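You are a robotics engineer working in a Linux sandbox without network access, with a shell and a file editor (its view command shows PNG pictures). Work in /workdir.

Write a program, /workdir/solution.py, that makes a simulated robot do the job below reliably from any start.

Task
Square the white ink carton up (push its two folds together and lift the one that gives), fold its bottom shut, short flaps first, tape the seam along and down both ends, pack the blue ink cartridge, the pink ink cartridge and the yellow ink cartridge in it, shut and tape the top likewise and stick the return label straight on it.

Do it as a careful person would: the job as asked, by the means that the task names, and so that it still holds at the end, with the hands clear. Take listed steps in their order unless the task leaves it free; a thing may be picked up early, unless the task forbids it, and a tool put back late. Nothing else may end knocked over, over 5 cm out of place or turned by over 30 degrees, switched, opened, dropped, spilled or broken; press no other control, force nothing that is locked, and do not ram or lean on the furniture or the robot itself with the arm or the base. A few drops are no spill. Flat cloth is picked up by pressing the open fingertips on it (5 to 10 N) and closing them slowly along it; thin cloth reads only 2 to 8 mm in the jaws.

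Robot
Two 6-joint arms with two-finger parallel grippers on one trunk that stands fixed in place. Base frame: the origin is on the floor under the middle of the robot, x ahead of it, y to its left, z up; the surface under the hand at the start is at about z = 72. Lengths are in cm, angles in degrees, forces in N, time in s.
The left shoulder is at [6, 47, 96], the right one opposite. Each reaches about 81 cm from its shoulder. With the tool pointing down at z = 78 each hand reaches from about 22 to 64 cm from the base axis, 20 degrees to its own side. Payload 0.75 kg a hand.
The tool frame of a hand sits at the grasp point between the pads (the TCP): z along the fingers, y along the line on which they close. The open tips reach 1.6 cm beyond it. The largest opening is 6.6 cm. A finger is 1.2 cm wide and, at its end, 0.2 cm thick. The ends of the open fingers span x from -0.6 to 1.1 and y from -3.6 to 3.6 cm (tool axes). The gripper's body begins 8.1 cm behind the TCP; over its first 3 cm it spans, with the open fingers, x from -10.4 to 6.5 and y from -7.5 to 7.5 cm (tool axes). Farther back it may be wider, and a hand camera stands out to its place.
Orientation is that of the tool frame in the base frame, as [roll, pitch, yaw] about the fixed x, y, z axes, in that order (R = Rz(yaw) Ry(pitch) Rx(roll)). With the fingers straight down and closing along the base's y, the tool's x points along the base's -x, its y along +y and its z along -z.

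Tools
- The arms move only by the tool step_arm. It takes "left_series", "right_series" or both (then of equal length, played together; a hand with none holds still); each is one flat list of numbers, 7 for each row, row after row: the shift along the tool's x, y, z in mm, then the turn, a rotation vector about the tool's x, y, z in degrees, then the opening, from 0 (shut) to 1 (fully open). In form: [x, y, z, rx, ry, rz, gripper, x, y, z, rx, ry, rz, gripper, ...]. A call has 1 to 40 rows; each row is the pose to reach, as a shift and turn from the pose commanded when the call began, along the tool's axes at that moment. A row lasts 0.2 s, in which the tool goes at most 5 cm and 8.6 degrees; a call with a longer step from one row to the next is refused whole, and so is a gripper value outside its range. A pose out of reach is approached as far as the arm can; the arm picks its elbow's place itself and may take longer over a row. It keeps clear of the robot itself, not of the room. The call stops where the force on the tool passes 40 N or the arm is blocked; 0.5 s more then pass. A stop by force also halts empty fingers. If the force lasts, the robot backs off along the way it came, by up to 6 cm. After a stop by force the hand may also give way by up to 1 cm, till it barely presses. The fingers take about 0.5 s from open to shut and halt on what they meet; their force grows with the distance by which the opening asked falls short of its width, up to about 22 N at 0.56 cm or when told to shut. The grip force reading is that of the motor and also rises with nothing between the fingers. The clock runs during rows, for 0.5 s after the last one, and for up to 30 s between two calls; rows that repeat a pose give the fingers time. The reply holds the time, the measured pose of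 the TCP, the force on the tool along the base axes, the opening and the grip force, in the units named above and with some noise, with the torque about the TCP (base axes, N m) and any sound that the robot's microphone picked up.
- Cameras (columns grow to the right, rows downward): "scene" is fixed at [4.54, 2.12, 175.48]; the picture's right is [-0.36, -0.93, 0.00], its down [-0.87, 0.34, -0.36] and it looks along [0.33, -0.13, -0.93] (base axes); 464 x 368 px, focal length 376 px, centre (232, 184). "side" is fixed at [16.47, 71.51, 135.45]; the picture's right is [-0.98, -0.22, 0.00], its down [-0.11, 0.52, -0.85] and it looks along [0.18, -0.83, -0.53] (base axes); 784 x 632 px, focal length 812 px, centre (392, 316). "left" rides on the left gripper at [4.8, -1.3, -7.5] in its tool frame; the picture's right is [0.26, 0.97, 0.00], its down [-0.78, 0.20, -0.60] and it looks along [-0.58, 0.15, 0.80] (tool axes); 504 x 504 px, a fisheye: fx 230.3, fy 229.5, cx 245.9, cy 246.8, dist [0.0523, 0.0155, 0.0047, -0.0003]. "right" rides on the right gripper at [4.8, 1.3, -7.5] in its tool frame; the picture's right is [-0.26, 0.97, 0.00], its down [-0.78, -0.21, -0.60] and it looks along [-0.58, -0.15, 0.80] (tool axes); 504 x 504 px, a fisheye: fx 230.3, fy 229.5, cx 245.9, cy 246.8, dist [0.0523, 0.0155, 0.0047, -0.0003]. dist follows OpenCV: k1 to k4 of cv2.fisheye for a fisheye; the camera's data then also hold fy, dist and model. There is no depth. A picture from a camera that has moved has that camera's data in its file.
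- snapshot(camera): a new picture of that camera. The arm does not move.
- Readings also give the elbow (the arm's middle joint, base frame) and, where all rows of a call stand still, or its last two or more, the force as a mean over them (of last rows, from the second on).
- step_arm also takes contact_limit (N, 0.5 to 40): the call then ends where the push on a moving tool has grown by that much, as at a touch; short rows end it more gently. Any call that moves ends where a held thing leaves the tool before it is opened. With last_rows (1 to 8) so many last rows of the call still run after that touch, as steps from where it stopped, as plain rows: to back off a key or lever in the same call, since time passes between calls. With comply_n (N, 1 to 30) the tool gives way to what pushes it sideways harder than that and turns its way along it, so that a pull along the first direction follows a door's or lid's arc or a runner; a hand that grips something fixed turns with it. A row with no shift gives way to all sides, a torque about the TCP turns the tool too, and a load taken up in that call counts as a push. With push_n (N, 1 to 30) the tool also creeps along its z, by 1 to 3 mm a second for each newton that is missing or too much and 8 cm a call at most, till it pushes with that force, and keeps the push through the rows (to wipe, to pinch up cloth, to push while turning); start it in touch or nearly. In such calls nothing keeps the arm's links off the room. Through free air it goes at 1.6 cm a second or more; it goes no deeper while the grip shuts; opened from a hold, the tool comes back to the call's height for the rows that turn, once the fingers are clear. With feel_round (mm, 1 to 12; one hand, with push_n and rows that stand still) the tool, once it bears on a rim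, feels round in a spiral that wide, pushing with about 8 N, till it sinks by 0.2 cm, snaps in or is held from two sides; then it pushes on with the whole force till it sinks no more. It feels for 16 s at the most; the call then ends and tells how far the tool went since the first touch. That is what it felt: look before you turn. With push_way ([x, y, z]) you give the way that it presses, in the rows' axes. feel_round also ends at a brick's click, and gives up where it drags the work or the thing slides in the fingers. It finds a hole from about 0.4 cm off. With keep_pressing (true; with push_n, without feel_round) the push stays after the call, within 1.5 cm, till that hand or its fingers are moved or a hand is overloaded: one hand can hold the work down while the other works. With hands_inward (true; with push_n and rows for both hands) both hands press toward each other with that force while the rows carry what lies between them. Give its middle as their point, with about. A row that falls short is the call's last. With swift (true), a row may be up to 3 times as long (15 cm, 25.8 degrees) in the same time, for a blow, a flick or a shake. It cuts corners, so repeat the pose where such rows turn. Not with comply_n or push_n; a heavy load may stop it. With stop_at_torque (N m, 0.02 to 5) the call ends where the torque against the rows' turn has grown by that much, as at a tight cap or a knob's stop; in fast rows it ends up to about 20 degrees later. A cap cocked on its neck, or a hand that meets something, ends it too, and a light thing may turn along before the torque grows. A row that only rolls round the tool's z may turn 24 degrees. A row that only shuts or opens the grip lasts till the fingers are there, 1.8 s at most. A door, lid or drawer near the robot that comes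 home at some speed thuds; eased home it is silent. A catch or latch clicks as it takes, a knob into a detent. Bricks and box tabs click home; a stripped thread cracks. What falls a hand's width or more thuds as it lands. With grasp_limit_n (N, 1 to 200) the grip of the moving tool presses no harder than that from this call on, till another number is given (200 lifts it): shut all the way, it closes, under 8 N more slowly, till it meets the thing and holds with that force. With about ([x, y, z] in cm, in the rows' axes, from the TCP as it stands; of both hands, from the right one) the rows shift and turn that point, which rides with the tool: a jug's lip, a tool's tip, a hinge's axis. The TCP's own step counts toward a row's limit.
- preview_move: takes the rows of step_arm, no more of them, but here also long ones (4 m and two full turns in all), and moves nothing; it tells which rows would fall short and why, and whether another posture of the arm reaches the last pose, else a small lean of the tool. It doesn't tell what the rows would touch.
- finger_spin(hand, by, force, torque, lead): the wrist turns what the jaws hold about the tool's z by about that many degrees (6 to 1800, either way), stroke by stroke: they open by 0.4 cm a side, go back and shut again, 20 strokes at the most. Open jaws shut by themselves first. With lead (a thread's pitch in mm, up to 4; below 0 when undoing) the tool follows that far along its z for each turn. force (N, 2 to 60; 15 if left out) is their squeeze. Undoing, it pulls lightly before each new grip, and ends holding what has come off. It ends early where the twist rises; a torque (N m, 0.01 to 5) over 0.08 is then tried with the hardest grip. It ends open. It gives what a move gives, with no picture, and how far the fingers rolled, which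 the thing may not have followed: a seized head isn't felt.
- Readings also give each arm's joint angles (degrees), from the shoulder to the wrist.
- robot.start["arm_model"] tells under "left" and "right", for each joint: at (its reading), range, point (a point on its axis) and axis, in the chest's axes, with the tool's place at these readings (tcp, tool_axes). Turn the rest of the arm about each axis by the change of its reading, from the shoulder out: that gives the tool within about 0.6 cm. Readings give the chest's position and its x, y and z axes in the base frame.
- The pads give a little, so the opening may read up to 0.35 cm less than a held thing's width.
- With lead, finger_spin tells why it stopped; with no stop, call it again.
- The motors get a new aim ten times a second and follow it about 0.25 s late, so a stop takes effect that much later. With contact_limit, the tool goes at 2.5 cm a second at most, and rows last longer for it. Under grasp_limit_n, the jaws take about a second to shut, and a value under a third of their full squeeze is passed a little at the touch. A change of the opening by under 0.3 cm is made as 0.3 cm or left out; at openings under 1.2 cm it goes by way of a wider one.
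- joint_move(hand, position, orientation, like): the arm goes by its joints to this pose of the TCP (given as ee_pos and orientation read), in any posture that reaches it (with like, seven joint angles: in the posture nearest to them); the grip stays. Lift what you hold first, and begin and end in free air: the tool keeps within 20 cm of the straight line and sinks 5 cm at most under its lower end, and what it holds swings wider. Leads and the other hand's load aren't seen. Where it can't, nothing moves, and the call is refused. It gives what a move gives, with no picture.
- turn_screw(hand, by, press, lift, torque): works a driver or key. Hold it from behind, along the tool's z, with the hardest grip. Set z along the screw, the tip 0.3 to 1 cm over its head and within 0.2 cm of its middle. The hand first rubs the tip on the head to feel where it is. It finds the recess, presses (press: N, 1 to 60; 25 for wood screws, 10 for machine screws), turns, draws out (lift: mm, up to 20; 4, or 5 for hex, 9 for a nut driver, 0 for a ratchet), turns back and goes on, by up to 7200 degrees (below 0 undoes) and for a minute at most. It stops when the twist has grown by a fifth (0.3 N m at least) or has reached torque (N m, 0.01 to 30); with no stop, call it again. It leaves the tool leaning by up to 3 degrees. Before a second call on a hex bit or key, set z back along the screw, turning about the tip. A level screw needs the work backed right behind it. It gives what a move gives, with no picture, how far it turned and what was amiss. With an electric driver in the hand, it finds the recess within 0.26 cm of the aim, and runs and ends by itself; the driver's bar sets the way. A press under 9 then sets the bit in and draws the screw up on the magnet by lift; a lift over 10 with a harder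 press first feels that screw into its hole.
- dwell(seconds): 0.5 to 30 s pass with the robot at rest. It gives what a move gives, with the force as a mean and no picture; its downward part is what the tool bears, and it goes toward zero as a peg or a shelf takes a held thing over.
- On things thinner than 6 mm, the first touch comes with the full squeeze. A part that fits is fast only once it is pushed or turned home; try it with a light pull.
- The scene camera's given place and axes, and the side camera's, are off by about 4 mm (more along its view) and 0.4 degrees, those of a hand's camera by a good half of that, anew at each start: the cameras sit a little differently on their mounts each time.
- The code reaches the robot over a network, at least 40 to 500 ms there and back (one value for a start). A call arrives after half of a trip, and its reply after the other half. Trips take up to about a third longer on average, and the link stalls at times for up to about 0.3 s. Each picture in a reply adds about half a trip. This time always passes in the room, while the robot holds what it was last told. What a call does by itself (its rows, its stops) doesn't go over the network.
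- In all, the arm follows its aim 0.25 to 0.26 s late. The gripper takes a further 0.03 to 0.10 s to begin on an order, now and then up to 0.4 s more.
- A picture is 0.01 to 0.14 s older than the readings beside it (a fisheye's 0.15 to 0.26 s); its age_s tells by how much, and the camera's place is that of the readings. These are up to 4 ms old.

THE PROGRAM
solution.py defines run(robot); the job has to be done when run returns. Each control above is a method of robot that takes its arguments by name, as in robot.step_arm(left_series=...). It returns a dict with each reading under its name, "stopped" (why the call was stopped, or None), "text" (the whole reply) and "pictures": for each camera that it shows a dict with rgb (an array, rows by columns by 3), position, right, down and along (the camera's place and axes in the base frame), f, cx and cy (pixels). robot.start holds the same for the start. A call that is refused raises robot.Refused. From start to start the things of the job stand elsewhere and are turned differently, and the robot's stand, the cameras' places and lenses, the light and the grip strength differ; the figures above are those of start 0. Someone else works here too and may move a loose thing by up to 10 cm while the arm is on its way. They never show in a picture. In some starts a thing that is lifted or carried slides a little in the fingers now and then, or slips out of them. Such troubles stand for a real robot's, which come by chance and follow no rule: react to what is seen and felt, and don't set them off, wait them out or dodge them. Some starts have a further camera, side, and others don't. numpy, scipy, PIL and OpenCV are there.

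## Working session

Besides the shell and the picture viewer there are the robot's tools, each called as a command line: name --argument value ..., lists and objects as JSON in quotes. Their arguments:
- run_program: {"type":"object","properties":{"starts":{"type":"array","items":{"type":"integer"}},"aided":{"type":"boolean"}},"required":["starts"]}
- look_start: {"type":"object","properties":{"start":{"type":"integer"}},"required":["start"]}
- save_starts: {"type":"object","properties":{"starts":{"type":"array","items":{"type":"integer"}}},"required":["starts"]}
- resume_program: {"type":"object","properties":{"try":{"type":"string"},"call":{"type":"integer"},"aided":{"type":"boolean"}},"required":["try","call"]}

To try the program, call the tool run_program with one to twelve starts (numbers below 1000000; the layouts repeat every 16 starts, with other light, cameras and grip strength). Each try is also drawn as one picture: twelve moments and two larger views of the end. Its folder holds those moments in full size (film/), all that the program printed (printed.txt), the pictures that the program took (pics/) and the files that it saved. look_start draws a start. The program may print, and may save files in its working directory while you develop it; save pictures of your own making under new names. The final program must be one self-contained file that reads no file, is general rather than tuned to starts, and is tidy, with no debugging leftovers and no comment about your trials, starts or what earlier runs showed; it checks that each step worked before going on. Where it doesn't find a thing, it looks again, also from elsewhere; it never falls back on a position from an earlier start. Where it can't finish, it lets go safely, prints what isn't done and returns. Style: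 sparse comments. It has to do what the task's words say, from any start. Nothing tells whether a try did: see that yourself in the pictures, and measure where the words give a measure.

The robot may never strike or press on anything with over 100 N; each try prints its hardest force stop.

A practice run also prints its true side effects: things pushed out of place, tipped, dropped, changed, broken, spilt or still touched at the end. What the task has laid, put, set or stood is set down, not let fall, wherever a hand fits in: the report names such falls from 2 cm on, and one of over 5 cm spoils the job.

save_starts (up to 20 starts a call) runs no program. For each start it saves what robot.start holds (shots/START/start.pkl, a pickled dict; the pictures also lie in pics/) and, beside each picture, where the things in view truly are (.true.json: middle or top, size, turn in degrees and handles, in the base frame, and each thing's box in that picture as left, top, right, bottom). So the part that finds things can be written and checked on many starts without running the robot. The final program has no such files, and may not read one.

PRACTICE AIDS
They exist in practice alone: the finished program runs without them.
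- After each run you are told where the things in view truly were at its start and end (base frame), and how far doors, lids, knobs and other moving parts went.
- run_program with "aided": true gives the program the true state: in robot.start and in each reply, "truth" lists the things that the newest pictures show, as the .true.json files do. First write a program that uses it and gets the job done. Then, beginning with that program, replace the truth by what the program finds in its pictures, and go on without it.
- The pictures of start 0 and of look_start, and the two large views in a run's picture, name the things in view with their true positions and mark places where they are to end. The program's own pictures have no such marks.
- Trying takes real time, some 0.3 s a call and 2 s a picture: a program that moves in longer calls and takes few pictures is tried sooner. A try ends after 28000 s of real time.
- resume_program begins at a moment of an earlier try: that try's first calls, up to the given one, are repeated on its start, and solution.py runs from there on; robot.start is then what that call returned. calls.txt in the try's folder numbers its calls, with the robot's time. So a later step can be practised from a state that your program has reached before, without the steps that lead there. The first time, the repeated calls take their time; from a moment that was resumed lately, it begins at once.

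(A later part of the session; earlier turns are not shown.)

```bash
cd /workdir; cat dev/job.py dev/calib.py
```

```text
HALF, CARD, FLAP = np.array([11.15, 7.68]), 0.35, 7.5
RIM = {'down': 17.4, 'up': 9.95}
SPOT, WORK_YAW = np.array([41., -6]), 147
OTHER = {'left': 'right', 'right': 'left', 'short': 'long', 'long': 'short'}
FACING = {'left': np.eye(4), 'right': pose(R=rot(Z, 180))}
ORIENTATIONS = [(azimuth, tilt, roll) for azimuth in range(0, 360, 20) for tilt in (0, 12, 24, 36, 48, 60)
                for roll in range(0, 360, 30) if tilt or not roll]
CARTRIDGE = np.array([1.5, 4.5, 2.6])


class Failed(Exception):
    pass


class Carton:
    """The standing carton: its frame lies level with the short flaps' hinges, x toward the left hand's end."""

    def __init__(self, x, y, yaw, way, skew=90.):
        self.middle, self.yaw, self.way, self.skew = np.array([x, y]), wrap(yaw - 100, 180) + 100, way, skew
        self.frame = placed(x, y, TABLE + RIM[way], self.yaw)
        self.bent = {'short': 0, 'long': 0}

    def hinge(self, hand, kind):
        """A flap's frame: x out of the carton, y along the hinge."""
        if kind == 'short':
            return self.frame @ FACING[hand] @ pose(HALF[0] * X)
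        return self.frame @ FACING[hand] @ pose(R=rot(Z, -90 if self.yaw > 90 else 90)) @ pose([HALF[1], 0, 0.4])

    def flaps(self, *kinds):
        return [span([-CARD / 2, -HALF[int(kind == 'short')], 0], [CARD / 2, HALF[int(kind == 'short')], FLAP],
                     self.hinge(hand, kind) @ pose(R=rot(Y, -self.bent[kind]))) for hand in HANDS for kind in kinds if kind]

    def wall(self, hand, kind):
        width = HALF[int(kind == 'short')]
        return span([-CARD / 2, -width, -RIM[self.way]], [CARD / 2, width, 0], self.hinge(hand, kind))

    def box(self, above=8., out=None):
        out = out or 0.3 + FLAP * sin(-min(0, *self.bent.values()))
        half = HALF * [1, sin(self.skew)] + [HALF[1] * abs(cos(self.skew)) + out, out]
        return span([*-half, -RIM[self.way]], [*half, above], self.frame)

    def beyond(self, hand, kind):
        """The other hand's half of the room."""
        return span([-40, -40, -20], [-HALF[int(kind == 'long')] - 0.7, 40, 40], self.hinge(hand, kind))


def on_flap(hinge, angle, radius, off=0.35, along=0.):
    return apply(hinge, rot(Y, -angle) @ [off, along, radius])


def both(function):
    return {hand: function(hand) for hand in HANDS}


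def series(stages):
    return both(lambda hand: [stage[hand] for stage in stages])


def corner_grips(frame, diagonal, skew, depth, tilt, slant=0, roll=0, back=0.):
    """Both hands with their open jaws astride opposite upright edges, so far below the frame."""
    half = (skew if diagonal > 0 else 180 - skew) / 2
    edge = placed(*HALF[0] * X + diagonal * HALF[1] * rot(Z, skew) @ X - depth * Z, diagonal * half)
    point = [CARD / 2 / sin(half) - 3.3 * cos(half) * cos(slant), 3.3 * sin(half)**2 / cos(half) * sin(slant), 0]
    grip = edge @ tip_pose(point + (back + 0.55 * cos(tilt)) * rot(Z, slant) @ X, toward(180 + slant, tilt, roll))
    return both(lambda hand: frame @ FACING[hand] @ grip)


def diagonal_heading(diagonal, skew=90):
    return heading(HALF[0] * X + diagonal * HALF[1] * rot(Z, skew) @ X)


def steer(rig, carton):
    """Turns and slides the carton to the working place by its edges."""
    for _ in range(5):
        if np.linalg.norm(carton.middle - SPOT) < 2 and abs(carton.yaw - WORK_YAW) < 6:
            return carton
        turn = WORK_YAW - carton.yaw

        def stages(diagonal, part, tilt, slant):
            end = Carton(*SPOT, carton.yaw + part * turn, carton.way).frame
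            grips = lambda frame, back=0: corner_grips(frame, diagonal, carton.skew, 2.5, tilt, slant, back=back)
            return series([grips(carton.frame, 4), *[grips(blend(carton.frame, end, s)) for s in np.linspace(0, 1, 4)], grips(end, 4)])

        option, _ = choose(rig, itertools.product((1, -1), np.linspace(0, 1, 21), (40, 50, 60), (0, -20, 20)), stages, rig.room('carton'), 0.7,
                           dislike=lambda diagonal, part, tilt, slant: abs(turn) * (1 - part) / 5 + abs(slant) / 80)
        path, opening = stages(*option), sin((carton.skew if option[0] > 0 else 180 - carton.skew) / 2)
        rig.swing(**path, grip=both(lambda hand: opening))
        rig.learn(*HANDS)
        rig.go(**both(lambda hand: path[hand][1]), speed=1, hold=1)
        rig.go(**both(lambda hand: path[hand][2:-1]), speed=1.2, turn=3, hold=1)
        rig.go(**both(lambda hand: path[hand][-1]), hold=1)
        carton = see_carton(rig, Carton(*SPOT, carton.yaw + option[1] * turn, carton.way, carton.skew))
    raise Failed('the carton does not come to the working place')


def fingertip(rig, hand, points, boxes, allowed, spared=2.4):
    """Poses that lead shut fingertips along some points."""
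    shifts = np.array([pose(point) for point in points])

    def along(*orientation):
        return {hand: shifts @ tip_pose([0, 0, 0], toward(*orientation))}

    option, _ = choose(rig, [o for o in ORIENTATIONS if allowed(toward(*o)[:, 2])], along, boxes, spared=spared,
                       dislike=lambda azimuth, tilt, roll: tilt / 200)
    return list(along(*option)[hand])


def splay(rig, carton, kind, angle):
    """Bends a pair of flaps outward to make room for the hand."""

    def path(hand):
        points = [on_flap(carton.hinge(hand, kind), a, 6, -0.4) for a in np.linspace(35, -angle, 5)]
        boxes = [*rig.room('carton'), carton.beyond(hand, kind), carton.box(0), *carton.flaps(OTHER[kind])]
        return fingertip(rig, hand, [points[0] + 5 * Z, *points, points[-1] + 4 * Z, points[-1] + 10 * Z], boxes, lambda z: z[2] < -0.9)

    paths = both(path)
    rig.swing(**paths, grip=both(lambda hand: 0))
    rig.learn(*HANDS)
    rig.go(**both(lambda hand: paths[hand][1:-2]), speed=1.2)
    rig.wait(6)
    rig.go(**both(lambda hand: paths[hand][-2:]), speed=1.5)
    carton.bent[kind] = -0.55 * angle
    rig.boxes['carton'] = carton.box()
    trace(rig, 'splayed')


def fold(rig, carton, kind, hands, angle):
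    """Pushes flaps over with the fingertips, which stay on them."""
    start = carton.bent[kind]

    def path(hand):
        hinge = carton.hinge(hand, kind)
        along = -3.2 * (kind == 'short' and hand == 'right')
        points = [on_flap(hinge, a, r, along=along) for a, r in ((start - 22, 10), (start - 22, 8.5), *[(a, 5.5) for a in np.linspace(start - 10, angle, 6)])]
        boxes = [*rig.room('carton'), carton.box(0, 0.2), *carton.flaps('long' if kind == 'short' else None)]
        boxes += [carton.beyond(hand, kind)] if len(hands) > 1 else hand_boxes(rig.arms[OTHER[hand]].goal)
        return fingertip(rig, hand, [points[0] + 5 * Z, *points[1:]], boxes, lambda z: z @ hinge[:3, 0] < (0.55 if start else 0.2) * z[2])

    paths = {hand: path(hand) for hand in hands}
    rig.swing(**paths, grip={hand: 0 for hand in hands})
    rig.learn(*hands)
    rig.go(**{hand: paths[hand][1:5] for hand in hands}, speed=1.2)
    trace(rig, 'half')
    rig.go(**{hand: paths[hand][5:] for hand in hands}, speed=1.2)
    trace(rig, 'folded', 'side scene')


def withdraw(rig, carton, kind, hands):
    """Lets folded flaps come up gently."""
    path = lambda hand: [tip_pose(on_flap(carton.hinge(hand, kind), a, r), rig.arms[hand].goal[:3, :3]) for a, r in ((60, 6), (35, 7.5), (20, 13))]
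    rig.go(**{hand: path(hand) for hand in hands}, push={hand: 0 * Z for hand in hands}, speed=1.5, hold=1)


def crease(rig, carton, hand):
    """Pinches a short flap against its wall, so that it stays down."""
    hinge = carton.hinge(hand, 'short')

    def stages(azimuth, tilt, along):
        return {hand: [hinge @ tip_pose([-inside, along, z], toward(azimuth, tilt)) for inside, z in ((2.2, 9), (2.2, -2.7), (0.5, -2.7), (0.7, 0), (0.7, 10))]}

    options = itertools.product([side + turn for side in (90, -90) for turn in (-20, -10, 0, 10, 20)], (0, 8, 16), (-2, -1, 0, 1, 2))
    option, _ = choose(rig, options, stages, [*rig.room('carton'), *carton.flaps('long'), *hand_boxes(rig.arms[OTHER[hand]].goal)], 1,
                       dislike=lambda azimuth, tilt, along: abs(abs(azimuth) - 90) / 100 + abs(along) / 20)
    above, astride, shut, loose, clear = stages(*option)[hand]
    rig.swing(**{hand: [above, astride, shut]}, grip={hand: 1})
    rig.learn(hand)
    rig.go(**{hand: astride}, speed=1.2, push={hand: -4 * Z}, hold=1)
    rig.go(**{hand: shut}, speed=0.3, grip={hand: 0.26}, ease=True)
    trace(rig, 'creased', 'side scene')
    rig.wait(6)
    rig.go(**{hand: loose}, speed=0.8, grip={hand: 0.4}, push={hand: 0 * Z}, hold=1)
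    rig.go(**{hand: clear}, hold=1)
    trace(rig, 'sprung')


def shut(rig, carton):
    """Short flaps first: the left one is creased and the right one held down, till a long flap traps them."""
    fold(rig, carton, 'short', HANDS, 102)
    rig.wait(2)
    withdraw(rig, carton, 'short', ['left'])
    crease(rig, carton, 'left')
    rig.save('creased')
    fold(rig, carton, 'long', ['left'], 92)
    rig.go(left=rig.left.goal, push={'left': -8 * Z}, hold=1)
    rig.go(right=shifted(rig.right.goal, 10 * Z))
    trace(rig, 'unpinned')
    fold(rig, carton, 'long', ['right'], 95)
    rig.wait(6)
    withdraw(rig, carton, 'long', HANDS)
    trace(rig, 'shut', 'side scene')


def pack(rig, carton):
    """Stands the cartridges across the carton, clear of the right short flap's swing."""
    left_out = list(see_cartridges(rig))
    arm = rig.right
    for slot in (-6, -2, 2):
        found = see_cartridges(rig)
        name = min(left_out, key=lambda name: found[name][0, 3])
        K = found[name]
        floor = 0.35 if abs(slot) < 2.2 else 0.8
        walls = [carton.wall(hand, kind) for hand in HANDS for kind in carton.bent] + carton.flaps(*carton.bent)

        def stages(side, tilt, lean, shift, turned):
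            grip = tip_pose([0, shift, 0.6], toward(side, tilt))
            pick = K @ pose(R=rot(Y, lean)) @ grip
            put = carton.frame @ placed(slot, 0, floor + CARTRIDGE[2] - RIM['up'], turned) @ grip
            return {'right': [shifted(pick, 9 * Z), pick, shifted(put, 17 * Z), put]}

        option, _ = choose(rig, itertools.product((90, -90), range(-15, 21, 5), (0, -8, 8), (0, -1, 1), (0, 180)), stages,
                           rig.room('carton', name) + walls, 0.65, spared=0, margin=1,
                           dislike=lambda side, tilt, lean, shift, turned: abs(tilt) / 100 + abs(lean) / 20 + abs(shift) / 5)
        over, pick, above, put = stages(*option)['right']
        rig.swing(right=[over, pick, above, put], grip={'right': 0.8})
        rig.learn('right')
        rig.go(right=pick, speed=1.2)
        rig.jaws(right=0, options={'grasp_limit_n': 14})
        trace(rig, 'gripped')
        print(arm.opening)
        del rig.boxes[name]
        arm.cargo = apply(inverse(pick) @ K, box_points(span(-CARTRIDGE, CARTRIDGE), 3))
        rig.go(right=over, speed=1.5)
        rig.swing(right=[above, put])
        rig.go(right=shifted(put, 7 * Z), speed=2)
        rig.learn('right')
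        rig.go(right=put, speed=1)
        trace(rig, 'put', 'scene side')
        arm.cargo = np.zeros((0, 3))
        rig.jaws(right=0.56)
        rig.go(right=above, speed=2)
        left_out.remove(name)
        trace(rig, 'packed')
    rig.jaws(right=1, options={'grasp_limit_n': 200})


GUN_GRIP = pose([-18.6, 3.4, -0.9], np.diag([1., -1, -1]))
GUN_BODY = span([-16, -1.2, -2.9], [1.2, 11.5, 2.9])
ROLLER = 1.35


def gun_path(gun, yaw, tilt):
    """From lying to hanging: the head stays down while the handle, rising, tips in the jaws."""
    grip = gun @ GUN_GRIP @ pose(R=rot(Y, -tilt) @ rot(Z, yaw))
    rise = lambda angle: shifted(grip, 18.6 * (sin(angle) * Z + (1 - cos(angle)) * gun[:3, 0]))
    return [rise(angle) for angle in np.linspace(0, 42 - tilt, 3)] + [shifted(rise(42 - tilt), 9 * Z)]


def choose_gun_grip(rig, gun):
    def stages(yaw, tilt):
        return {'right': gun_path(gun, yaw, tilt)}

    option, _ = choose(rig, itertools.product(range(-10, 11, 2), (0, 10, 20, 30)), stages, rig.room('gun'), 0.7,
                       dislike=lambda yaw, tilt: abs(yaw) / 10 - tilt / 100)
    return gun_path(gun, *option)


def take_gun(rig):
    arm = rig.right
    rig.swing(**PARKED)
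    gun = see_gun(rig)
    path = choose_gun_grip(rig, gun)
    rig.swing(right=[path[0] @ pose(-9 * Z), *path], grip={'right': 0.8})
    rig.learn('right')
    rig.go(right=path[0], speed=1.2)
    rig.jaws(right=0)
    del rig.boxes['gun']
    arm.load, arm.load_at = 5, np.array([5, -1.5, 4])
    rig.go(right=path[1:], speed=1.2)
    hold = see_held_gun(rig)
    print('hold', hold, arm.opening)
    arm.load_at, arm.cargo = apply(hold, [-12, 5, 0]), apply(hold, box_points(GUN_BODY, 3))
    return gun


def return_gun(rig, gun):
    arm = rig.right
    path = choose_gun_grip(rig, gun)[::-1]
    rig.swing(right=path)
    rig.go(right=path[1:], speed=1)
    arm.load, arm.cargo, arm.point = 0, np.zeros((0, 3)), TIP
    rig.jaws(right=0.8)
    rig.go(right=path[-1] @ pose(-11 * Z), speed=2, hold=1)
    rig.boxes['gun'] = span([-29.2, -1.2, -2.9], [1.5, 11.5, 2.9], gun)
    rig.swing(**PARKED)
    see_gun(rig)


class Seam:
    """Leads the gun's roller: x along the seam from the right end, z above the shut flaps."""

    def __init__(self, rig, carton):
        self.rig, self.frame = rig, shifted(carton.frame, 0.72 * Z)
        self.refit()

    def refit(self):
        self.hold = see_held_gun(self.rig)
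        self.rig.right.point = self.hold[:3, 3]

    def pose(self, x, z, lean):
        gun = pose([x, 0, z], rot(Y, lean) @ np.column_stack([-Z, -X, Y]))
        return self.frame @ gun @ inverse(self.hold)

    def roll(self, *way, press=(0, 0), speed=0.6):
        self.rig.go(right=[self.pose(*place) for place in way], push={'right': self.frame[:3, :3] @ [press[0], 0, press[1]]}, speed=speed, hold=1)
        G = inverse(self.frame) @ self.rig.right.at @ true_hold(self.rig)
        print('  roll', way[-1], press, 'true', G[:3, 3], 'lean %.0f side %.0f' % (math.degrees(math.atan2(-G[0, 0], -G[2, 0])), math.degrees(math.asin(G[1, 0]))), self.rig.sounds, state(self.rig.seen))
        return self.rig.heard('rip')


def tape(rig, carton):
    seam = Seam(rig, carton)
    end = HALF[0] + CARD / 2 + ROLLER
    middle = lambda z: seam.frame @ tip_pose([5, 0, z], toward(180, 40))
    side = lambda z: seam.frame @ tip_pose([4, -5.6, z], toward(123, 40, -90))
    rig.swing(left=[middle(9), middle(0), side(0)], grip={'left': 1})
    rig.learn('left')
    rig.go(left=middle(0), speed=1, hold=1)
    rig.go(left=middle(0), push={'left': -14 * Z}, hold=1)
    rig.boxes['carton'] = carton.box(1)
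    rig.swing(right=[seam.pose(*place) for place in ((-end - 3.5, 3, -15), (-end, -4, -15), (0, ROLLER, 15), (end, 0, 60), (end, -6, 65))], speed=2.5)
    seam.roll((-end - 2.5, -3.5, -15), speed=1)
    rig.learn('right')
    seam.refit()
    seam.roll((-end, -3.5, -15))
    for force in range(6, 18, 2):
        if seam.roll((-end, -3.5, -15), press=(force, 0)):
            break
    seam.roll((-end, -0.3, -15), press=(force + 2, 0), speed=0.5)
    seam.roll((-end, 0.6, -12), (0.6 - end, 1.5, -8), (2 - end, 1.5, -5), speed=0.5)
    seam.refit()
    seam.roll((2 - end, ROLLER, -5), press=(0, -8))
    seam.roll((-3, ROLLER, 5), press=(0, -8))
    seam.refit()
    rig.go(left=middle(4), push={'left': 0 * Z}, hold=0)
    rig.go(left=[side(3), side(0)], grip={'left': 0}, ease=True, speed=1.5, hold=1)
    rig.go(left=side(0), push={'left': -14 * Z}, hold=1)
    seam.roll((4, ROLLER, 25), press=(0, -8))
    seam.refit()
    seam.roll((end - 2, ROLLER, 45), press=(0, -8))
    seam.refit()
    seam.roll((end - 0.8, 1.4, 50), (end + 0.4, 0.6, 58), (end + 0.6, -1.8, 65), speed=0.5)
    seam.roll((end, -1.8, 65), press=(-7, 0))
    seam.roll((end, -5.5, 65), press=(-7, 0), speed=0.5)
    trace(rig, 'leg', 'side scene')
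    for lean in (45, 34, 26):
        seam.roll((end, -5.5, lean), press=(-4, 0), speed=1)
        if rig.heard('snap'):
            break
    seam.roll((end + 3, -5, 40), (end + 3.5, 6, 40), speed=1.5)
    rig.go(left=side(9), push={'left': 0 * Z}, hold=1)
    trace(rig, 'taped', 'side scene')


PARKED = {'left': np.array([12., -30, 112, 0, 85, 0]), 'right': np.array([-12., -30, 112, 0, 85, 0])}
SURVEY = [(-7, -15, 128, 0, 55, -100), (0, -5, 125, 45, 55, -90), (15, 5, 118, 55, 50, -20), (28, 2, 118, 30, 35, 40),
          (36, 22, 71, 0, 92, 115), (42, 8, 100, 0, 55, 10), (48, 4, 118, -50, 50, 70), (22, -15, 128, -35, 60, 125)]
GRAIN_SCALE = 6
GRAIN_GRID = np.dstack(np.meshgrid(np.arange(16, 92, 1 / GRAIN_SCALE), np.arange(-76, 76, 1 / GRAIN_SCALE), TABLE, indexing='ij'))
FINGER_CORNERS = np.array([[0.9, -3.3, 1.6], [0.9, 3.3, 1.6]])


def blur(image, sigma):
    return cv2.GaussianBlur(image, (0, 0), sigma)


def is_wood(rgb):
    hue, saturation, value = cv2.split(cv2.cvtColor(rgb, cv2.COLOR_RGB2HSV))
    return (hue > 11) & (hue < 33) & (saturation > 75) & (value > 50)


def grain(camera):
    """The table's grain as seen from straight above, and where it is seen."""
    image = camera.sample(GRAIN_GRID)
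    mask = cv2.morphologyEx(is_wood(image).astype(np.uint8), cv2.MORPH_CLOSE, np.ones((3, 3)))
    mask = cv2.erode(mask, np.ones((7, 7))).astype(np.float32)
    rays = camera.T[:3, 3] - GRAIN_GRID
    mask *= rays[..., 2] / (rays**2).sum(2) * camera.focal[0] > 2
    smooth = lambda a, sigma: blur(a * mask, sigma) / (blur(mask, sigma) + 1e-3)
    shade = np.log(image[..., :2].astype(np.float32).sum(2) + 20)
    bands = smooth(shade, 1) - smooth(shade, 6)
    return bands / np.sqrt(smooth(bands**2, 12) + 1e-5) * mask, mask


def match_grain(view, chart, half, search):
    """Places in a view, the same places in the chart, and weights that are low along the grain."""
    found = []
    padded = np.pad(chart[0], search)
    for i in range(half, view[0].shape[0] - half, 20):
        for j in range(half, view[0].shape[1] - half, 20):
            patch = np.s_[i - half:i + half + 1, j - half:j + half + 1]
            if view[1][patch].mean() < 0.6 or chart[1][patch].mean() < 0.5:
                continue
            region = padded[i - half:i + half + 1 + 2 * search, j - half:j + half + 1 + 2 * search]
            scores = cv2.matchTemplate(region, view[0][patch], cv2.TM_CCORR_NORMED)
            _, top, _, (v, u) = cv2.minMaxLoc(scores)
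            if top < 0.35 or min(u, v) == 0 or max(u, v) == 2 * search:
                continue
            n = scores[u - 1:u + 2, v - 1:v + 2]
            cross = (n[0, 0] + n[2, 2] - n[0, 2] - n[2, 0]) / 4
            curvature = -np.array([[n[0, 1] + n[2, 1] - 2 * top, cross], [cross, n[1, 0] + n[1, 2] - 2 * top]])
            sharp, axes = np.linalg.eigh(curvature)
            if sharp[0] > 1e-6:
                d = np.linalg.solve(curvature, [(n[2, 1] - n[0, 1]) / 2, (n[1, 2] - n[1, 0]) / 2]).clip(-1, 1)
                d = np.append(d + [u - search, v - search], 0) / GRAIN_SCALE
                found.append((GRAIN_GRID[i, j], GRAIN_GRID[i, j] + d, (axes * (sharp / sharp[1])**0.75) @ axes.T * top))
    return [np.array(column) for column in zip(*found)]


def finger_corners(views):
    """The pixels of the open fingers' corners: they are what stays dark in all views."""
    bright = np.max([view.rgb.max(2) for view in views], 0).astype(np.float32)
    found = []
    for corner in FINGER_CORNERS:
        u, v = views[0].project(apply(views[0].T @ inverse(views[0].in_hand), corner)).round().astype(int)
        window = cv2.resize(bright[v - 25:v + 25, u - 25:u + 25], None, fx=4, fy=4)
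        rows, columns = np.nonzero(window < np.percentile(window, [8, 60]).mean())
        k = np.argmax(-np.sign(corner[1]) * columns - 1.5 * rows)
        found.append((np.array([columns[k], rows[k]]) + 0.5) / 4 - 0.5 + [u - 25, v - 25])
    return np.array(found)


def fit_arms(scene, views):
    """Joint offsets, camera mounts and the scene camera's error that make all views of the grain agree."""
    scale = np.r_[[0.4] * 6, np.tile(np.r_[[1] * 3, [3] * 3, [0.25] * 6], 2)]
    corners = {hand: finger_corners([view for view in views if view.name == hand]) for hand in HANDS}
    given = scene.T

    def place(u):
        x = u * scale
        arms = {hand: (p[:6], nudge(p[6:])) for hand, p in zip(HANDS, x[6:].reshape(2, 12))}
        scene.T = given @ nudge(x)
        for view in views:
            view.tool = chain(view.name, view.angles + arms[view.name][0])[0]
            view.T = view.tool @ arms[view.name][1] @ view.in_hand
        return arms

    def residuals(u):
        place(u)
        errors = [np.einsum('nij,nj->ni', weights, (view.on_plane(seen, Z * TABLE) - scene.on_plane(charted, Z * TABLE))[:, :2]).ravel() / spread
                  for view, seen, charted, weights in pairs]
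        for hand in HANDS:
            view = next(view for view in views if view.name == hand)
            errors += [(view.project(apply(view.tool, FINGER_CORNERS)) - corners[hand]).ravel() / 3] * 12
        return np.concatenate(errors + [u / 2] * 4)

    u = np.zeros(len(scale))
    for half, search, spread in ((30, 40, 1.), (30, 18, 0.4), (22, 7, 0.25), (20, 3, 0.2)):
        chart, pairs = grain(scene), []
        for view in views:
            found = match_grain(grain(view), chart, half, search)
            if found:
                pairs.append((view, view.project(found[0]), scene.project(found[1]), found[2]))
        u = least_squares(residuals, u, loss='cauchy', max_nfev=15).x
        arms = place(u)
    counts = {hand: sum(len(p[1]) for p in pairs if p[0].name == hand) for hand in HANDS}
    good = min(counts.values()) > 100 and np.median(np.abs(residuals(u))) * spread < 0.05
    print(counts, np.median(np.abs(residuals(u))) * spread, (u * scale)[:6], '\n', (u * scale)[6:].reshape(2, 12))
    place(u)
    return good, arms, inverse(given) @ scene.T


def calibrate(rig):
    rig.go(**PARKED, grip={'left': 1, 'right': 1}, speed=4, hold=1)
    scene, views = rig.picture('scene'), []
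    for angles in SURVEY:
        rig.go(**{hand: angles * MIRROR[hand] for hand in HANDS}, speed=4, hold=1)
        views += [rig.picture(hand) for hand in HANDS]
    good, arms, rig.scene_fix = fit_arms(scene, views)
    for hand, arm in rig.arms.items():
        arm.offset, arm.mount = arms[hand]
        arm.aim = arm.aim + arm.offset
    return good
```

```bash
cd /workdir; cat dev/dbg.py dev/truth.py dev/e39.py dev/e36.py dev/e19.py dev/e13.py
```

```text
import pickle, builtins, os
np.set_printoptions(precision=2, suppress=True, linewidth=200)
_out = open('out.txt', 'w')
def print(*a, **k):
    builtins.print(*a, **k, file=_out, flush=True)
_Rig = Rig
class Rig(_Rig):
    calls = -1
    ignore = ()
    def read(self, r):
        self.calls += 1
        with open('replies.txt', 'a') as f: f.write('#%d\n' % self.calls + r['text'] + '\n\n')
        extra = [l[:170] for l in r['text'].split('\n') if l and not re.match(r'(left|right)_|chest|stops so far|time_s|(left|right) joints allow|picture', l)]
        if extra and self.calls: print('  !!', self.calls, extra)
        return super().read(r)
    def plan(self, goals, speed, turn):
        rows = super().plan(goals, speed, turn)
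        for h in goals:
            Q = np.array([r[h] for r in rows])
            if overrun(Q).any(): print('  !! limits', h, Q.min(0), Q.max(0))
            P = np.array([apply(chain(h, q)[0], hull(self.arms[h].grip)) for q in Q])
            boxes = {'platform': (pose([-10, 0, 80]), np.array([25, 70, 3.5]))}
            for t in self.reply.get('truth') or []:
                if t['name'].endswith('cartridge') or t['name'] == 'label feeder':
                    boxes[t['name']] = (pose(t['centre'], rot(Z, t['yaw'])), np.array(t['size']) / 2)
            for n, b in boxes.items():
                c = clearance(P, b)
                if c.min() < 0.3 and n not in self.ignore and (n in self.boxes or n == 'platform'): print('  !! near', h, n, '%.1f' % c.min())
        return rows
    def snap(self, cam, tag):
        r = self.robot.snapshot(camera=cam)
        p = r['pictures'][cam]
        self.calls += 1
        pickle.dump(dict(cam=self.placed(cam, p).__dict__, pic=p, at={h: a.at for h, a in self.arms.items()}, q={h: a.q for h, a in self.arms.items()}, truth=r.get('truth')), open(f'{tag}_{cam}.pkl', 'wb'))
        cv2.imwrite(f'{tag}_{cam}.png', p['rgb'][..., ::-1])
        return r
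    def picture(self, cam):
        return self.placed(cam, self.snap(cam, 'p%03d' % (self.calls + 1))['pictures'][cam])
    def save(self, tag, **extra):
        pickle.dump(dict(calls=self.calls, scene_fix=self.scene_fix, arms={h: dict(a.__dict__) for h, a in self.arms.items()}, **extra), open(f'ck_{tag}.pkl', 'wb'))
        print('checkpoint', tag, 'call', self.calls)
    def load(self, path, call=None):
        d = pickle.load(open('/workdir/runs/' + path, 'rb'))
        for h, a in self.arms.items():
            for k in set(d['arms'][h]) - {'reading', 'angles', 'opening', 'force'}: setattr(a, k, d['arms'][h][k])
        self.calls, self.scene_fix = d['calls'], d['scene_fix']
        if call:
            self.calls = call
            for a in self.arms.values(): a.restart()
        return d
SHORT = {'left wall': 'LW', 'right wall': 'RW', 'back wall': 'BW', 'left bottom flap': 'lb', 'right bottom flap': 'rb', 'front bottom flap': 'fb', 'back bottom flap': 'bb', 'left top flap': 'lt', 'right top flap': 'rt', 'front top flap': 'ft', 'back top flap': 'bt'}
def state(r):
    s = ''
    for t in sorted(r.get('truth') or [], key=lambda t: t['name']):
        n = t['name'].replace('white ink carton', '').strip()
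        if n in SHORT and round(t['now']) and n not in ('back wall', 'right wall'): s += ' %s=%d' % (SHORT[n], round(t['now']))
        elif n == '': s += ' C=%s/%d/%d' % (t['centre'], t['yaw'], t['tilt'])
    return s
def rep(rig, tag, cam=None, hands=HANDS, frame=np.eye(4)):
    r = rig.reply
    for c in (cam or '').split(): r = rig.snap(c, tag)
    f = lambda v, n=1: ','.join('%.*f' % (n, x) for x in v)
    print(tag, *['%s %s lag %s F %s |' % (h[0], f(apply(inverse(frame), rig.arms[h].tip)), f(rig.arms[h].lag @ frame[:3, :3]), f(rig.arms[h].force, 0)) for h in hands], state(r))
def thing(r, name):
    for t in r['truth']:
        if t['name'] == name: return t
def flat_frame(r):
    t = thing(r, 'white ink carton inside')
    R = rot(Z, t['yaw'] + 90)
    return pose(np.array([*t['top'][:2], 72]) + R @ X * 4.5, R)
def gun_state(rig, r):
    t = thing(r, 'blue tape gun')
    if t: print('   gun', t['centre'], t['yaw'], t['tilt'], 'in tool', apply(inverse(rig.right.at), [t['centre'], t.get('handles', [t['centre']])[0]]).ravel())
def gunpose(p, psi, lam):
    t = rot(Z, psi) @ X
    l = math.radians(lam)
    u = -(math.cos(l) * Z + math.sin(l) * t); v = -(math.cos(l) * t - math.sin(l) * Z)
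    return pose(p, np.column_stack([u, v, np.cross(u, v)]))
CAM = {'right': pose([4.8, 1.3, -7.5], Rotation.from_matrix(np.column_stack([[-0.26, 0.97, 0.00], [-0.78, -0.21, -0.60], [-0.58, -0.15, 0.80]])).as_matrix()),
       'left': pose([4.8, -1.3, -7.5], Rotation.from_matrix(np.column_stack([[0.26, 0.97, 0.00], [-0.78, 0.20, -0.60], [-0.58, 0.15, 0.80]])).as_matrix())}
def look_pose(hand, eye, at, up=Z, lift=22):
    eye = np.asarray(eye, float)
    along = unit(np.asarray(at, float) - eye)
    down = unit(-np.asarray(up, float) + along * np.dot(up, along))
    return pose(eye, np.column_stack([np.cross(down, along), down, along]) @ rot(X, -lift)) @ inverse(CAM[hand])

def carton(r):
    """Frame with origin mid-carton, x along F (as truth), from wall pivots."""
    return {t['name'].replace('white ink carton', '').strip(): t for t in r['truth'] if 'carton' in t['name']}

def true_boxes(rig, r):
    rig.boxes['leaflet'] = span([64, -26, 72], [85, 18, 98])
    for t in r['truth']:
        if t['name'].endswith('cartridge') or t['name'] in ('label feeder', 'blue tape gun'):
            rig.boxes[t['name']] = (pose(t['centre'], rot(Z, t['yaw'])), np.array(t['size']) / 2)
def box_frame(r, z=89.55):
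    c = carton(r)
    t = c['']
    R = rot(Z, t['yaw'] + 180)
    th = math.radians(c['left wall']['now']) if 'left wall' in c else math.pi / 2
    return pose(np.array([*t['centre'][:2], z]) + R @ [-7.5 * math.cos(th), -7.5 * math.sin(th), 0], R)
ORI = [(a, t, r) for a in range(-180, 180, 15) for t in (0, 10, 20, 30, 45, 60, 75) for r in range(-180, 180, 30) if t or r == 0]
RS = np.array([tip_pose([0, 0, 0], toward(*o)) for o in ORI])
def fixed(arm, tips, boxes, spared=1.2, dislike=0):
    paths = np.array([pose(p) for p in tips]) @ RS[:, None]
    k, cost = choose(arm, paths, boxes, skin=hull(0, spared), dislike=dislike)
    print(arm.hand, 'orientation', ORI[k], round(cost, 2))
    return RS[k]
def gun_in_tool(rig, r):
    t = thing(r, 'blue tape gun')
    c, h = apply(inverse(rig.right.at), [t['centre'], t['handles'][0]])
    side = np.sign(c[1] - h[1])
    d = c - h
    u = unit([d[0], 0, d[2]])
    v = side * Y
    R = np.column_stack([u, v, np.cross(u, v)])
    a = math.degrees(math.atan2(d @ v, d @ u) - math.atan2(1.75, 9.35))
    R = R @ rot(Z, a)
    return pose(c - R @ [-13.75, 5.1, 0], R)
class GunTest:
    def __init__(s, rig, C):
        s.rig, s.C = rig, C
        s.psi = math.degrees(math.atan2(C[1, 0], C[0, 0]))
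        s.refit()
    def refit(s):
        rig = s.rig
        s.GT = gun_in_tool(rig, rig.snap('scene', 'g'))
        rig.right.point = s.GT[:3, 3]
    def P(s, x, z, lam, y=0):
        G = gunpose(apply(s.C, [x, y, z]), s.psi, lam)
        return G @ inverse(s.GT)
    def R(s, t, c='side'):
        rig, C = s.rig, s.C
        G = inverse(C) @ rig.right.at @ s.GT
        line = '%s roller %s F %s op %.2f' % (t, G[:3, 3], np.round(rig.right.force @ C[:3, :3], 1), rig.right.opening)
        for k in c.split(): r = rig.snap(k, t)
        if c and thing(r, 'blue tape gun'):
            G = inverse(C) @ rig.right.at @ gun_in_tool(rig, r)
            line += ' | true %s lean %.0f side %.0f' % (G[:3, 3], math.degrees(math.atan2(-G[0, 0], -G[2, 0])), math.degrees(math.asin(G[1, 0])))
            line += ' ' + ' '.join(x for x in state(r).split() if x[:2] in ('fb', 'bb', 'LW')) + ' '.join(x['name'] for x in r['truth'] if 'tape' in x['name'] and 'gun' not in x['name'])
        print(line)
def heard(rig, what):
    return bool(re.search(r'heard:.*\b' + what, rig.reply['text']))
def true_C(r):
    """Carton frame, upside down: origin mid-walls."""
    return box_frame(r, carton(r)['']['centre'][2])
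def trace(rig, tag, cam='scene'):
    rig.traced = getattr(rig, 'traced', 0) + 1
    rep(rig, '%02d%s' % (rig.traced, tag), cam)
    r = pickle.load(open('%02d%s_%s.pkl' % (rig.traced, tag, cam.split()[-1]), 'rb'))
    if tag in ('put', 'packed', 'gripped') and hasattr(rig, 'known'):
        print('     ', [(t['name'][:4], list(np.round(apply(inverse(rig.known.frame), t['centre']), 1).astype(float).tolist()), round(wrap(t['yaw'] - rig.known.yaw, 180)), t['tilt']) for t in r['truth'] if 'cartridge' in t['name']])
def see_carton(rig, expected):
    r = rig.snap('scene', 'see')
    c = carton(r)
    t = c['']
    th = next((c[k]['now'] for k in ('left wall', 'right wall') if k in c), None) or 180 - c['back wall']['now']
    sign = 1 if expected.way == 'down' else -1
    mid = np.array([*t['centre'][:2], 0]) - 7.68 * rot(Z, t['yaw'] + 180) @ [math.cos(math.radians(th)), sign * math.sin(math.radians(th)), 0]
    found = Carton(*mid[:2], t['yaw'], expected.way, th if sign > 0 else 180 - th)
    found.bent = dict(expected.bent)
    print('carton', found.middle, found.yaw, found.skew, 'expected', expected.middle, expected.yaw)
    rig.boxes['carton'] = found.box()
    rig.known = found
    return found
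def see_cartridges(rig):
    r = rig.snap('scene', 'see')
    return {t['name']: placed(*t['centre'], t['yaw']) for t in r['truth'] if t['name'].endswith('cartridge')}
def true_hold(rig):
    for cam in ('scene', 'right'):
        rig.seen = rig.snap(cam, 'held%03d' % rig.calls if cam == 'right' else 'held')
        if thing(rig.seen, 'blue tape gun'): return gun_in_tool(rig, rig.seen)
def see_held_gun(rig):
    rig.snap('right', 'fish%03d' % rig.calls)
    return true_hold(rig)
def see_gun(rig):
    t = thing(rig.snap('scene', 'see'), 'blue tape gun')
    rig.boxes.pop('blue tape gun', None)
    rig.boxes['gun'] = (placed(*t['centre'], t['yaw']), np.array(t['size']) / 2)
    print('gun', t['centre'], t['yaw'], t['tilt'])
    return placed(*t['centre'], t['yaw']) @ pose([13.75, -5.1, 0])
def run(robot):
    rig = Rig(robot)
    rig.load('058_start11/ck_shut.pkl')
    true_boxes(rig, rig.snap('scene', 's0'))
    for k in [k for k in rig.boxes if 'cartridge' in k]: del rig.boxes[k]
    c = see_carton(rig, Carton(40, -4, 146, 'up'))
    gun = take_gun(rig)
    rig.save('gun')
    tape(rig, c)
    rig.save('taped')
    return_gun(rig, gun)
    rig.swing(**PARKED)
    trace(rig, 'end', 'side scene')
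    rig.save('back')
def run(robot):
    rig = Rig(robot)
    rig.load('053_start11/ck_taped.pkl')
    r = rig.snap('scene', 's0')
    true_boxes(rig, r)
    C = box_frame(r, 84.65)
    if C[1, 0] < 0: C = C @ pose(R=rot(Z, 180))
    print(C)
    rig.boxes['carton'] = span([-11.5, -8, -13], [11.5, 8, 6], C)
    corner = np.array([11.15, -7.65, 0])
    op = .7
    def hands(C, tilt=70, back=0):
        out = {}
        for h, W in (('left', np.eye(4)), ('right', pose(R=rot(Z, 180)))):
            out[h] = C @ W @ tip_pose(corner + rot(Z, 135) @ X * (3.3 * op - back), toward(135, tilt, 180))
        return out
    def R(t, w, cam='scene'):
        rep(rig, t, cam, frame=w)
        r = rig.snap('scene', 'x'); c = carton(r)
        print('    ', {k: apply(inverse(w), c[k]['centre']) for k in ('', 'left wall', 'back wall') if k in c}, rig.left.q, rig.right.q)
    d = unit(corner)
    az = math.degrees(math.atan2(*(C[:3, :3] @ d)[1::-1]))
    D = pose([40, -4, 84.65], rot(Z, 90 - az) @ C[:3, :3])
    sense = 1
    def F(s):
        z = np.interp(s, [0, .12, .6, 1], [84.65, 91, 91, 77.9])
        return pose([40, -4, z], rot(Y, sense * 180 * s) @ D[:3, :3]), 70 + 40 * (1 - math.cos(math.pi * s)) / 2
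    path = [hands(*F(s)) for s in np.linspace(0, 1, 13)]
    full = {h: [hands(C, back=6)[h], hands(C)[h], hands(D)[h]] + [p[h] for p in path] for h in HANDS}
    for h in HANDS: print(strain(h, np.array(full[h]), rig.arms[h].aim))
    rig.swing(**full, grip={'left': op, 'right': op})
    rig.learn(*HANDS)
    rig.go(**hands(C), speed=1)
    sq = lambda C, f: {'left': -f * C[:3, :3] @ d, 'right': f * C[:3, :3] @ d}
    rig.go(**hands(C), push=sq(C, 10))
    R('clamp', C, 'scene side')
    rig.go(**hands(D), push=sq(D, 10), speed=1.2, turn=3)
    R('turned', D)
    rig.save('turned')
    rig.go(**hands(shifted(D, 5 * Z)), speed=1)
    R('up', shifted(D, 5 * Z), 'scene side')
    if carton(rig.snap('scene', 'x'))['']['centre'][2] < 87: return
    for k in range(3):
        rig.go(**{h: [p[h] for p in path[1 + 4 * k:5 + 4 * k]] for h in HANDS}, speed=1.5, turn=5)
        R('f%d' % k, F((k + 1) / 3)[0], 'scene side')
    rig.go(**hands(F(1)[0], 110, back=5), push=sq(D, 0))
    R('free', F(1)[0], 'scene side')
    rig.save('upright')
def standing(r):
    c = carton(r)
    t = c['']
    th = c['left wall']['now']
    F = pose([*t['centre'][:2], 72], rot(Z, t['yaw'] + 90))
    side = 15 * np.array([math.sin(math.radians(th)), -math.cos(math.radians(th)), 0])
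    return apply(F, [11 * Y, -11 * Y + side]), th
def run(robot):
    rig = Rig(robot)
    rig.load('033_start11/ck_a90.pkl', 83)
    def R(t, c='scene'):
        rep(rig, t, c)
    rig.go(left=shifted(rig.left.goal, [0, -5, 16]), right=shifted(rig.right.goal, [0, -3, 14]), speed=1.5)
    G = toward(10, 90, -90)
    true_boxes(rig, rig.snap('scene', 's0'))
    rig.boxes['carton'] = span([37, -24, 72], [62.5, 13, 81.5])
    P = lambda p, up, yaw=0: pose(p, rot(Z, yaw) @ rot(Y, up) @ G)
    T = P([38.3, -5.6, 80.5], 22)
    path = [shifted(T, -T[:3, 2] * 6), T, P([39.5, -5.6, 97], 22), P([42, -5.6, 101], 55), P([44, -4, 99], 90, -20)]
    rig.swing(right=path, left=PARKED['left'], grip={'right': .8})
    rig.learn('right')
    rig.go(right=T, speed=1)
    rig.go(right=P([39.0, -5.6, 86], 22), speed=.6, grip={'right': .3})
    rig.go(right=P([39.0, -5.6, 90], 22), speed=.6, grip={'right': 0})
    R('shut', 'side')
    print(rig.right.opening)
    rig.go(right=path[2:], speed=1.5, turn=4)
    R('hang', 'side')
    print(rig.right.q)
    rig.go(right=P([44, -4, 96], 90, -20), speed=.6)
    R('down', 'side')
    rig.jaws(right=.5)
    rig.go(right=shifted(rig.right.goal, -rig.right.goal[:3, 2] * 7))
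    R('stood', 'side')
    rig.save('stood')
    (a, b), th = standing(rig.snap('scene', 's'))
    print(a, b, th)
    rig.boxes['carton'] = span([-8, -17, 0], [8, 17, 25.5], pose((a + b) / 2, rot(Z, -10)))
    mid, az = (a + b) / 2, math.degrees(math.atan2(*(a - b)[1::-1]))
    def hands(theta, back, mid, az, z=84):
        s, c = math.sin(math.radians(theta)), math.cos(math.radians(theta))
        half = math.hypot(22 + 15 * c, 15 * s) / 2
        aF = math.degrees(math.atan2(15 * s, 22 + 15 * c))
        out = {}
        for h, way in (('right', az), ('left', az + 180)):
            corner = mid - rot(Z, way) @ X * half
            bis = way + (theta / 2 - aF)
            depth = 1.65 / math.tan(math.radians(theta / 2))
            out[h] = tip_pose(corner + rot(Z, bis) @ X * (depth - back) + Z * (z - 72), toward(bis, 65))
        return out
    rig.swing(**hands(th, 8, mid, az, 92), grip={'left': .5, 'right': .5})
    rig.go(**hands(th, 7, mid, az))
    rig.learn(*HANDS)
    R('pre', 'scene')
    for th2 in (th, 70, 90, 110, 125, 135):
        rig.go(**hands(th2, 0, mid, az), speed=.8)
        R('t%d' % th2, 'scene')
    for th2 in (110, 95, 80):
        rig.go(**hands(th2, 0, mid, az), speed=.8)
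        R('b%d' % th2, 'scene')
    rig.go(**hands(80, 4, mid, az))
    R('free', 'side')
    rig.save('square')
def run(robot):
    rig = Rig(robot)
    rig.load('023_start11/ck_a60.pkl')
    C = pose([47.8, 0, 72])
    PL = lambda y, z, t=28: C @ tip_pose([-2.3, y, z], toward(-90, t, -90))
    PR = lambda y, z, t=31: C @ tip_pose([-2.4, y, z], toward(90, t, 90))
    def R(t, c=None):
        rep(rig, t, c, frame=C)
    arc = lambda a, r=15: PR(-10 - r * math.cos(math.radians(a)), .2 + r * math.sin(math.radians(a)))
    rig.go(left=PL(12.3, .1, 42), turn=3)
    R('tilt', 'scene')
    for a, r in ((70, 13.5), (80, 13.5), (88, 13.5)):
        ok = rig.go(right=arc(a, r), speed=.8)
        R('a%d' % a, 'scene')
        if not ok: break
    rig.save('a90')
    R('a3', 'side')
    for a in (75, 60, 50, 40, 30, 20):
        rig.go(right=arc(a, 14), speed=.8)
        R('b%d' % a, 'scene')
    rig.go(right=arc(20, 18), speed=.8)
    R('free', 'scene')
    rig.read(robot.dwell(seconds=10))
    R('free10', 'side')
```

```bash
cd /workdir; cat runs/060_start11/out.txt | cut -c1-220; ls runs | tail -12; cat runs/053_start11/out.txt | cut -c1-200 | head -50
```

```text
carton [38.6  -5.76] 146.0 92.6 expected [40 -4] 146.0
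gun [52.1, -45.3, 74.9] -6.0 0
  choose stages ['right'] [ 8 10] 1.72
hold [[ 0.71 -0.    0.7  14.87]
 [-0.   -1.    0.    2.91]
 [ 0.7  -0.   -0.71 12.63]
 [ 0.    0.    0.    1.  ]] 2.16
checkpoint gun call 458
  roll (np.float64(-15.175), -3.5, -15) (0, 0) true [-14.76  -0.39  -3.03] lean -14 side -1 []  C=[42.6, 0.9, 77.2]/-35/90 bt=87 ft=88 lb=90 lt=93 LW=87 rb=90 rt=90
  roll (np.float64(-12.675), -3.5, -15) (0, 0) true [-12.6   -0.06  -3.84] lean -15 side 0 []  C=[42.6, 0.9, 77.2]/-35/90 bt=87 ft=88 lb=90 lt=93 LW=87 rt=90
  roll (np.float64(-12.675), -3.5, -15) (6, 0) true [-12.37   0.14  -3.79] lean -15 side 0 []  C=[42.6, 0.9, 77.2]/-35/90 bt=87 ft=88 lb=90 lt=93 LW=87 rt=90
  !! 473 ['heard: rip']
  roll (np.float64(-12.675), -3.5, -15) (8, 0) true [-12.53   0.12  -4.03] lean -13 side 1 [' rip']  C=[42.5, 0.9, 77.2]/-35/90 bt=88 ft=89 lb=90 lt=93 LW=87 rt=90
  !! 475 ['heard: rip']
  roll (np.float64(-12.675), -0.3, -15) (10, 0) true [-12.31  -0.09  -1.3 ] lean -12 side 1 [' ', ' rip']  C=[42.5, 0.9, 77.2]/-35/90 bt=89 ft=90 lb=90 lt=93 LW=87 rt=90
  roll (np.float64(-10.675), 1.5, -5) (0, 0) true [-12.23   0.1    0.8 ] lean -0 side 0 [' ', ' ']  C=[42.5, 0.9, 77.2]/-35/90 bt=89 ft=90 lb=90 lt=93 LW=87 rt=90
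  !! 481 ['heard: rip']
  roll (np.float64(-10.675), 1.35, -5) (0, -8) true [-12.11   0.51   0.29] lean -3 side 0 [' ', ' ', ' rip']  C=[42.5, 0.9, 77.2]/-35/90 bt=90 ft=90 lb=90 lt=93 LW=87 rt=90
  !! 483 ['heard: rip, snap']
  roll (-3, 1.35, 5) (0, -8) true [-0.62  3.24  1.49] lean -3 side 9 [' ', ' ', ' ', ' rip, snap']  C=[42.5, 0.9, 77.2]/-35/90 bt=90 ft=90 lb=90 lt=93 LW=87 rt=90
  roll (4, 1.35, 25) (0, -8) true [4.07 6.24 1.53] lean 27 side 19 [' ', ' ', ' ', ' , snap']  C=[42.4, 1.1, 77.2]/-35/90 bt=90 ft=90 lb=90 lt=93 LW=87 rt=90
  roll (np.float64(10.675), 1.35, 45) (0, -8) true [10.18  4.47  1.39] lean 49 side 14 [' ', ' ', ' ', ' , snap']  C=[42.4, 1.1, 77.2]/-35/90 bt=90 ft=90 lb=90 lt=93 LW=87 rt=90
  roll (np.float64(13.275), -1.8, 65) (0, 0) true [13.55 -0.76 -2.48] lean 63 side -2 [' ', ' ', ' ', ' , snap']  C=[42.4, 1.1, 77.2]/-35/90 bt=90 ft=90 lb=90 lt=93 LW=87 rt=90
  !! 500 ['heard: rip']
  roll (np.float64(12.675), -1.8, 65) (-7, 0) true [13.55 -0.36 -3.01] lean 61 side -1 [' ', ' ', ' ', ' , snap', ' rip']  C=[42.4, 1.1, 77.2]/-35/90 bt=90 ft=90 lb=90 lt=93 LW=87 rt=90
  !! near right platform -2.2
  !! 502 ["right hand out of reach, approached as far as the arm can: row 5 (row 5: the arm would meet the robot's body; short by 0.5 cm and 0.0 degrees)", 'heard: rip']
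  roll (np.float64(12.675), -5.5, 65) (-7, 0) true [13.61 -0.45 -4.61] lean 61 side -1 [' ', ' ', ' ', ' , snap', ' ', ' rip']  C=[42.4, 1.1, 77.2]/-35/90 bt=90 ft=90 lb=90 lt=93 LW=87 rt=90
01leg l 38.9,1.5,82.5 lag -0.5,-0.3,0.2 F 2,-2,10 | r 16.8,12.4,90.2 lag -0.1,-0.1,-0.7 F -5,-2,2 |  C=[42.4, 1.1, 77.2]/-35/90 bt=90 ft=90 lt=93 LW=87 rt=90
  !! near right platform -1.0
  !! 506 ['heard: snap, rip']
  roll (np.float64(12.675), -5.5, 45) (-4, 0) true [13.56 -0.39 -6.3 ] lean 41 side -1 [' ', ' ', ' ', ' , snap', ' ', ' ', ' snap, rip']  C=[42.4, 1.1, 77.2]/-35/90 bt=90 ft=90 lt=93 LW=87 rt=90
  !! 508 ['heard: snap']
  roll (np.float64(16.175), 6, 40) (0, 0) true [17.73 -0.18  5.17] lean 35 side -0 [' ', ' ', ' ', ' , ', ' ', ' ', ' , ', ' snap']  C=[42.4, 1.1, 77.2]/-35/90 bt=90 ft=90 lt=93 LW=87 rt=90
02taped l 38.7,1.3,91.9 lag -0.3,-0.2,-0.3 F 2,-1,1 | r 18.8,11.0,105.2 lag 0.1,-0.2,0.0 F 0,3,-6 |  C=[42.2, 1.3, 77.2]/-35/90 bt=90 ft=90 lt=93 LW=87 rt=90
checkpoint taped call 512
  choose stages ['right'] [ 8 10] 1.92
  !! no route right 0.20615544206071257
gun [53.1, -45.8, 74.9] -14.0 0
03end l 29.9,52.2,107.9 lag -0.0,-0.2,0.1 F -0,1,0 | r 29.6,-52.2,108.2 lag 0.2,0.1,-0.2 F 2,0,1 |  C=[42.2, 1.3, 77.2]/-35/90
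checkpoint back call 521
049_start11
050_start11
051_start11
052_start11
053_start11
054_start11
055_start11
056_start11
057_start11
058_start11
059_start11
060_start11
round roller [13.32 -0.25 -0.65] F [ 0.2  0.  -3.7] op 2.18 | true [13.35 -0.1  -0.56] lean 65 side -0 bb=90 fb=90 LW=88
  !! 285 ['heard: rip']
e roller [12.45 -0.46 -0.46] F [ 7.  -2.7 -4.1] op 2.21 | true [13.14  0.07 -1.2 ] lean 63 side 1 bb=90 fb=90 LW=88
z-3 roller [12.5  -0.91 -0.9 ] F [13.8 -6.8  2.8] op 2.18 | true [12.99  0.1  -1.34] lean 66 side 1 bb=90 fb=90 LW=88
  !! 289 ['heard: rip']
z-6 roller [12.51 -0.49 -4.63] F [ 6.1  1.6 -3. ] op 2.18 | true [13.06  0.61 -5.08] lean 65 side 2 bb=90 fb=90 LW=88
l50 roller [12.48 -0.49 -5.23] F [ 2.2  0.7 -5.1] op 2.18 | true [13.13  0.53 -5.57] lean 49 side 2 bb=90 fb=90 LW=88
l42 roller [12.33 -0.37 -5.41] F [ 4.7 -1.7 -5. ] op 2.18 | true [12.98  0.61 -5.71] lean 41 side 2 bb=90 fb=90 LW=88
  !! 295 ['heard: snap']
l34 roller [12.49 -0.46 -5.31] F [ 3.7  1.  -3.8] op 2.18 | true [13.38  0.35 -5.63] lean 33 side 2 bb=90 fb=90 LW=88
[   1.94    3.62  110.59   -2.6    50.66 -168.93]
   gun [52.2, -45.1, 75.1] -6.0 0 in tool [ 4.46 -2.03  2.88 -1.92 -0.35 -3.99]
[   3.84   34.72  136.59 -169.3    37.86   -1.23] [-0.04 -0.78 -0.26]
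   gun [52.1, -45.3, 74.9] -6.0 0 in tool [ 4.88 -1.74 14.78 -1.58  0.02  8.14]
checkpoint taped call 307
```

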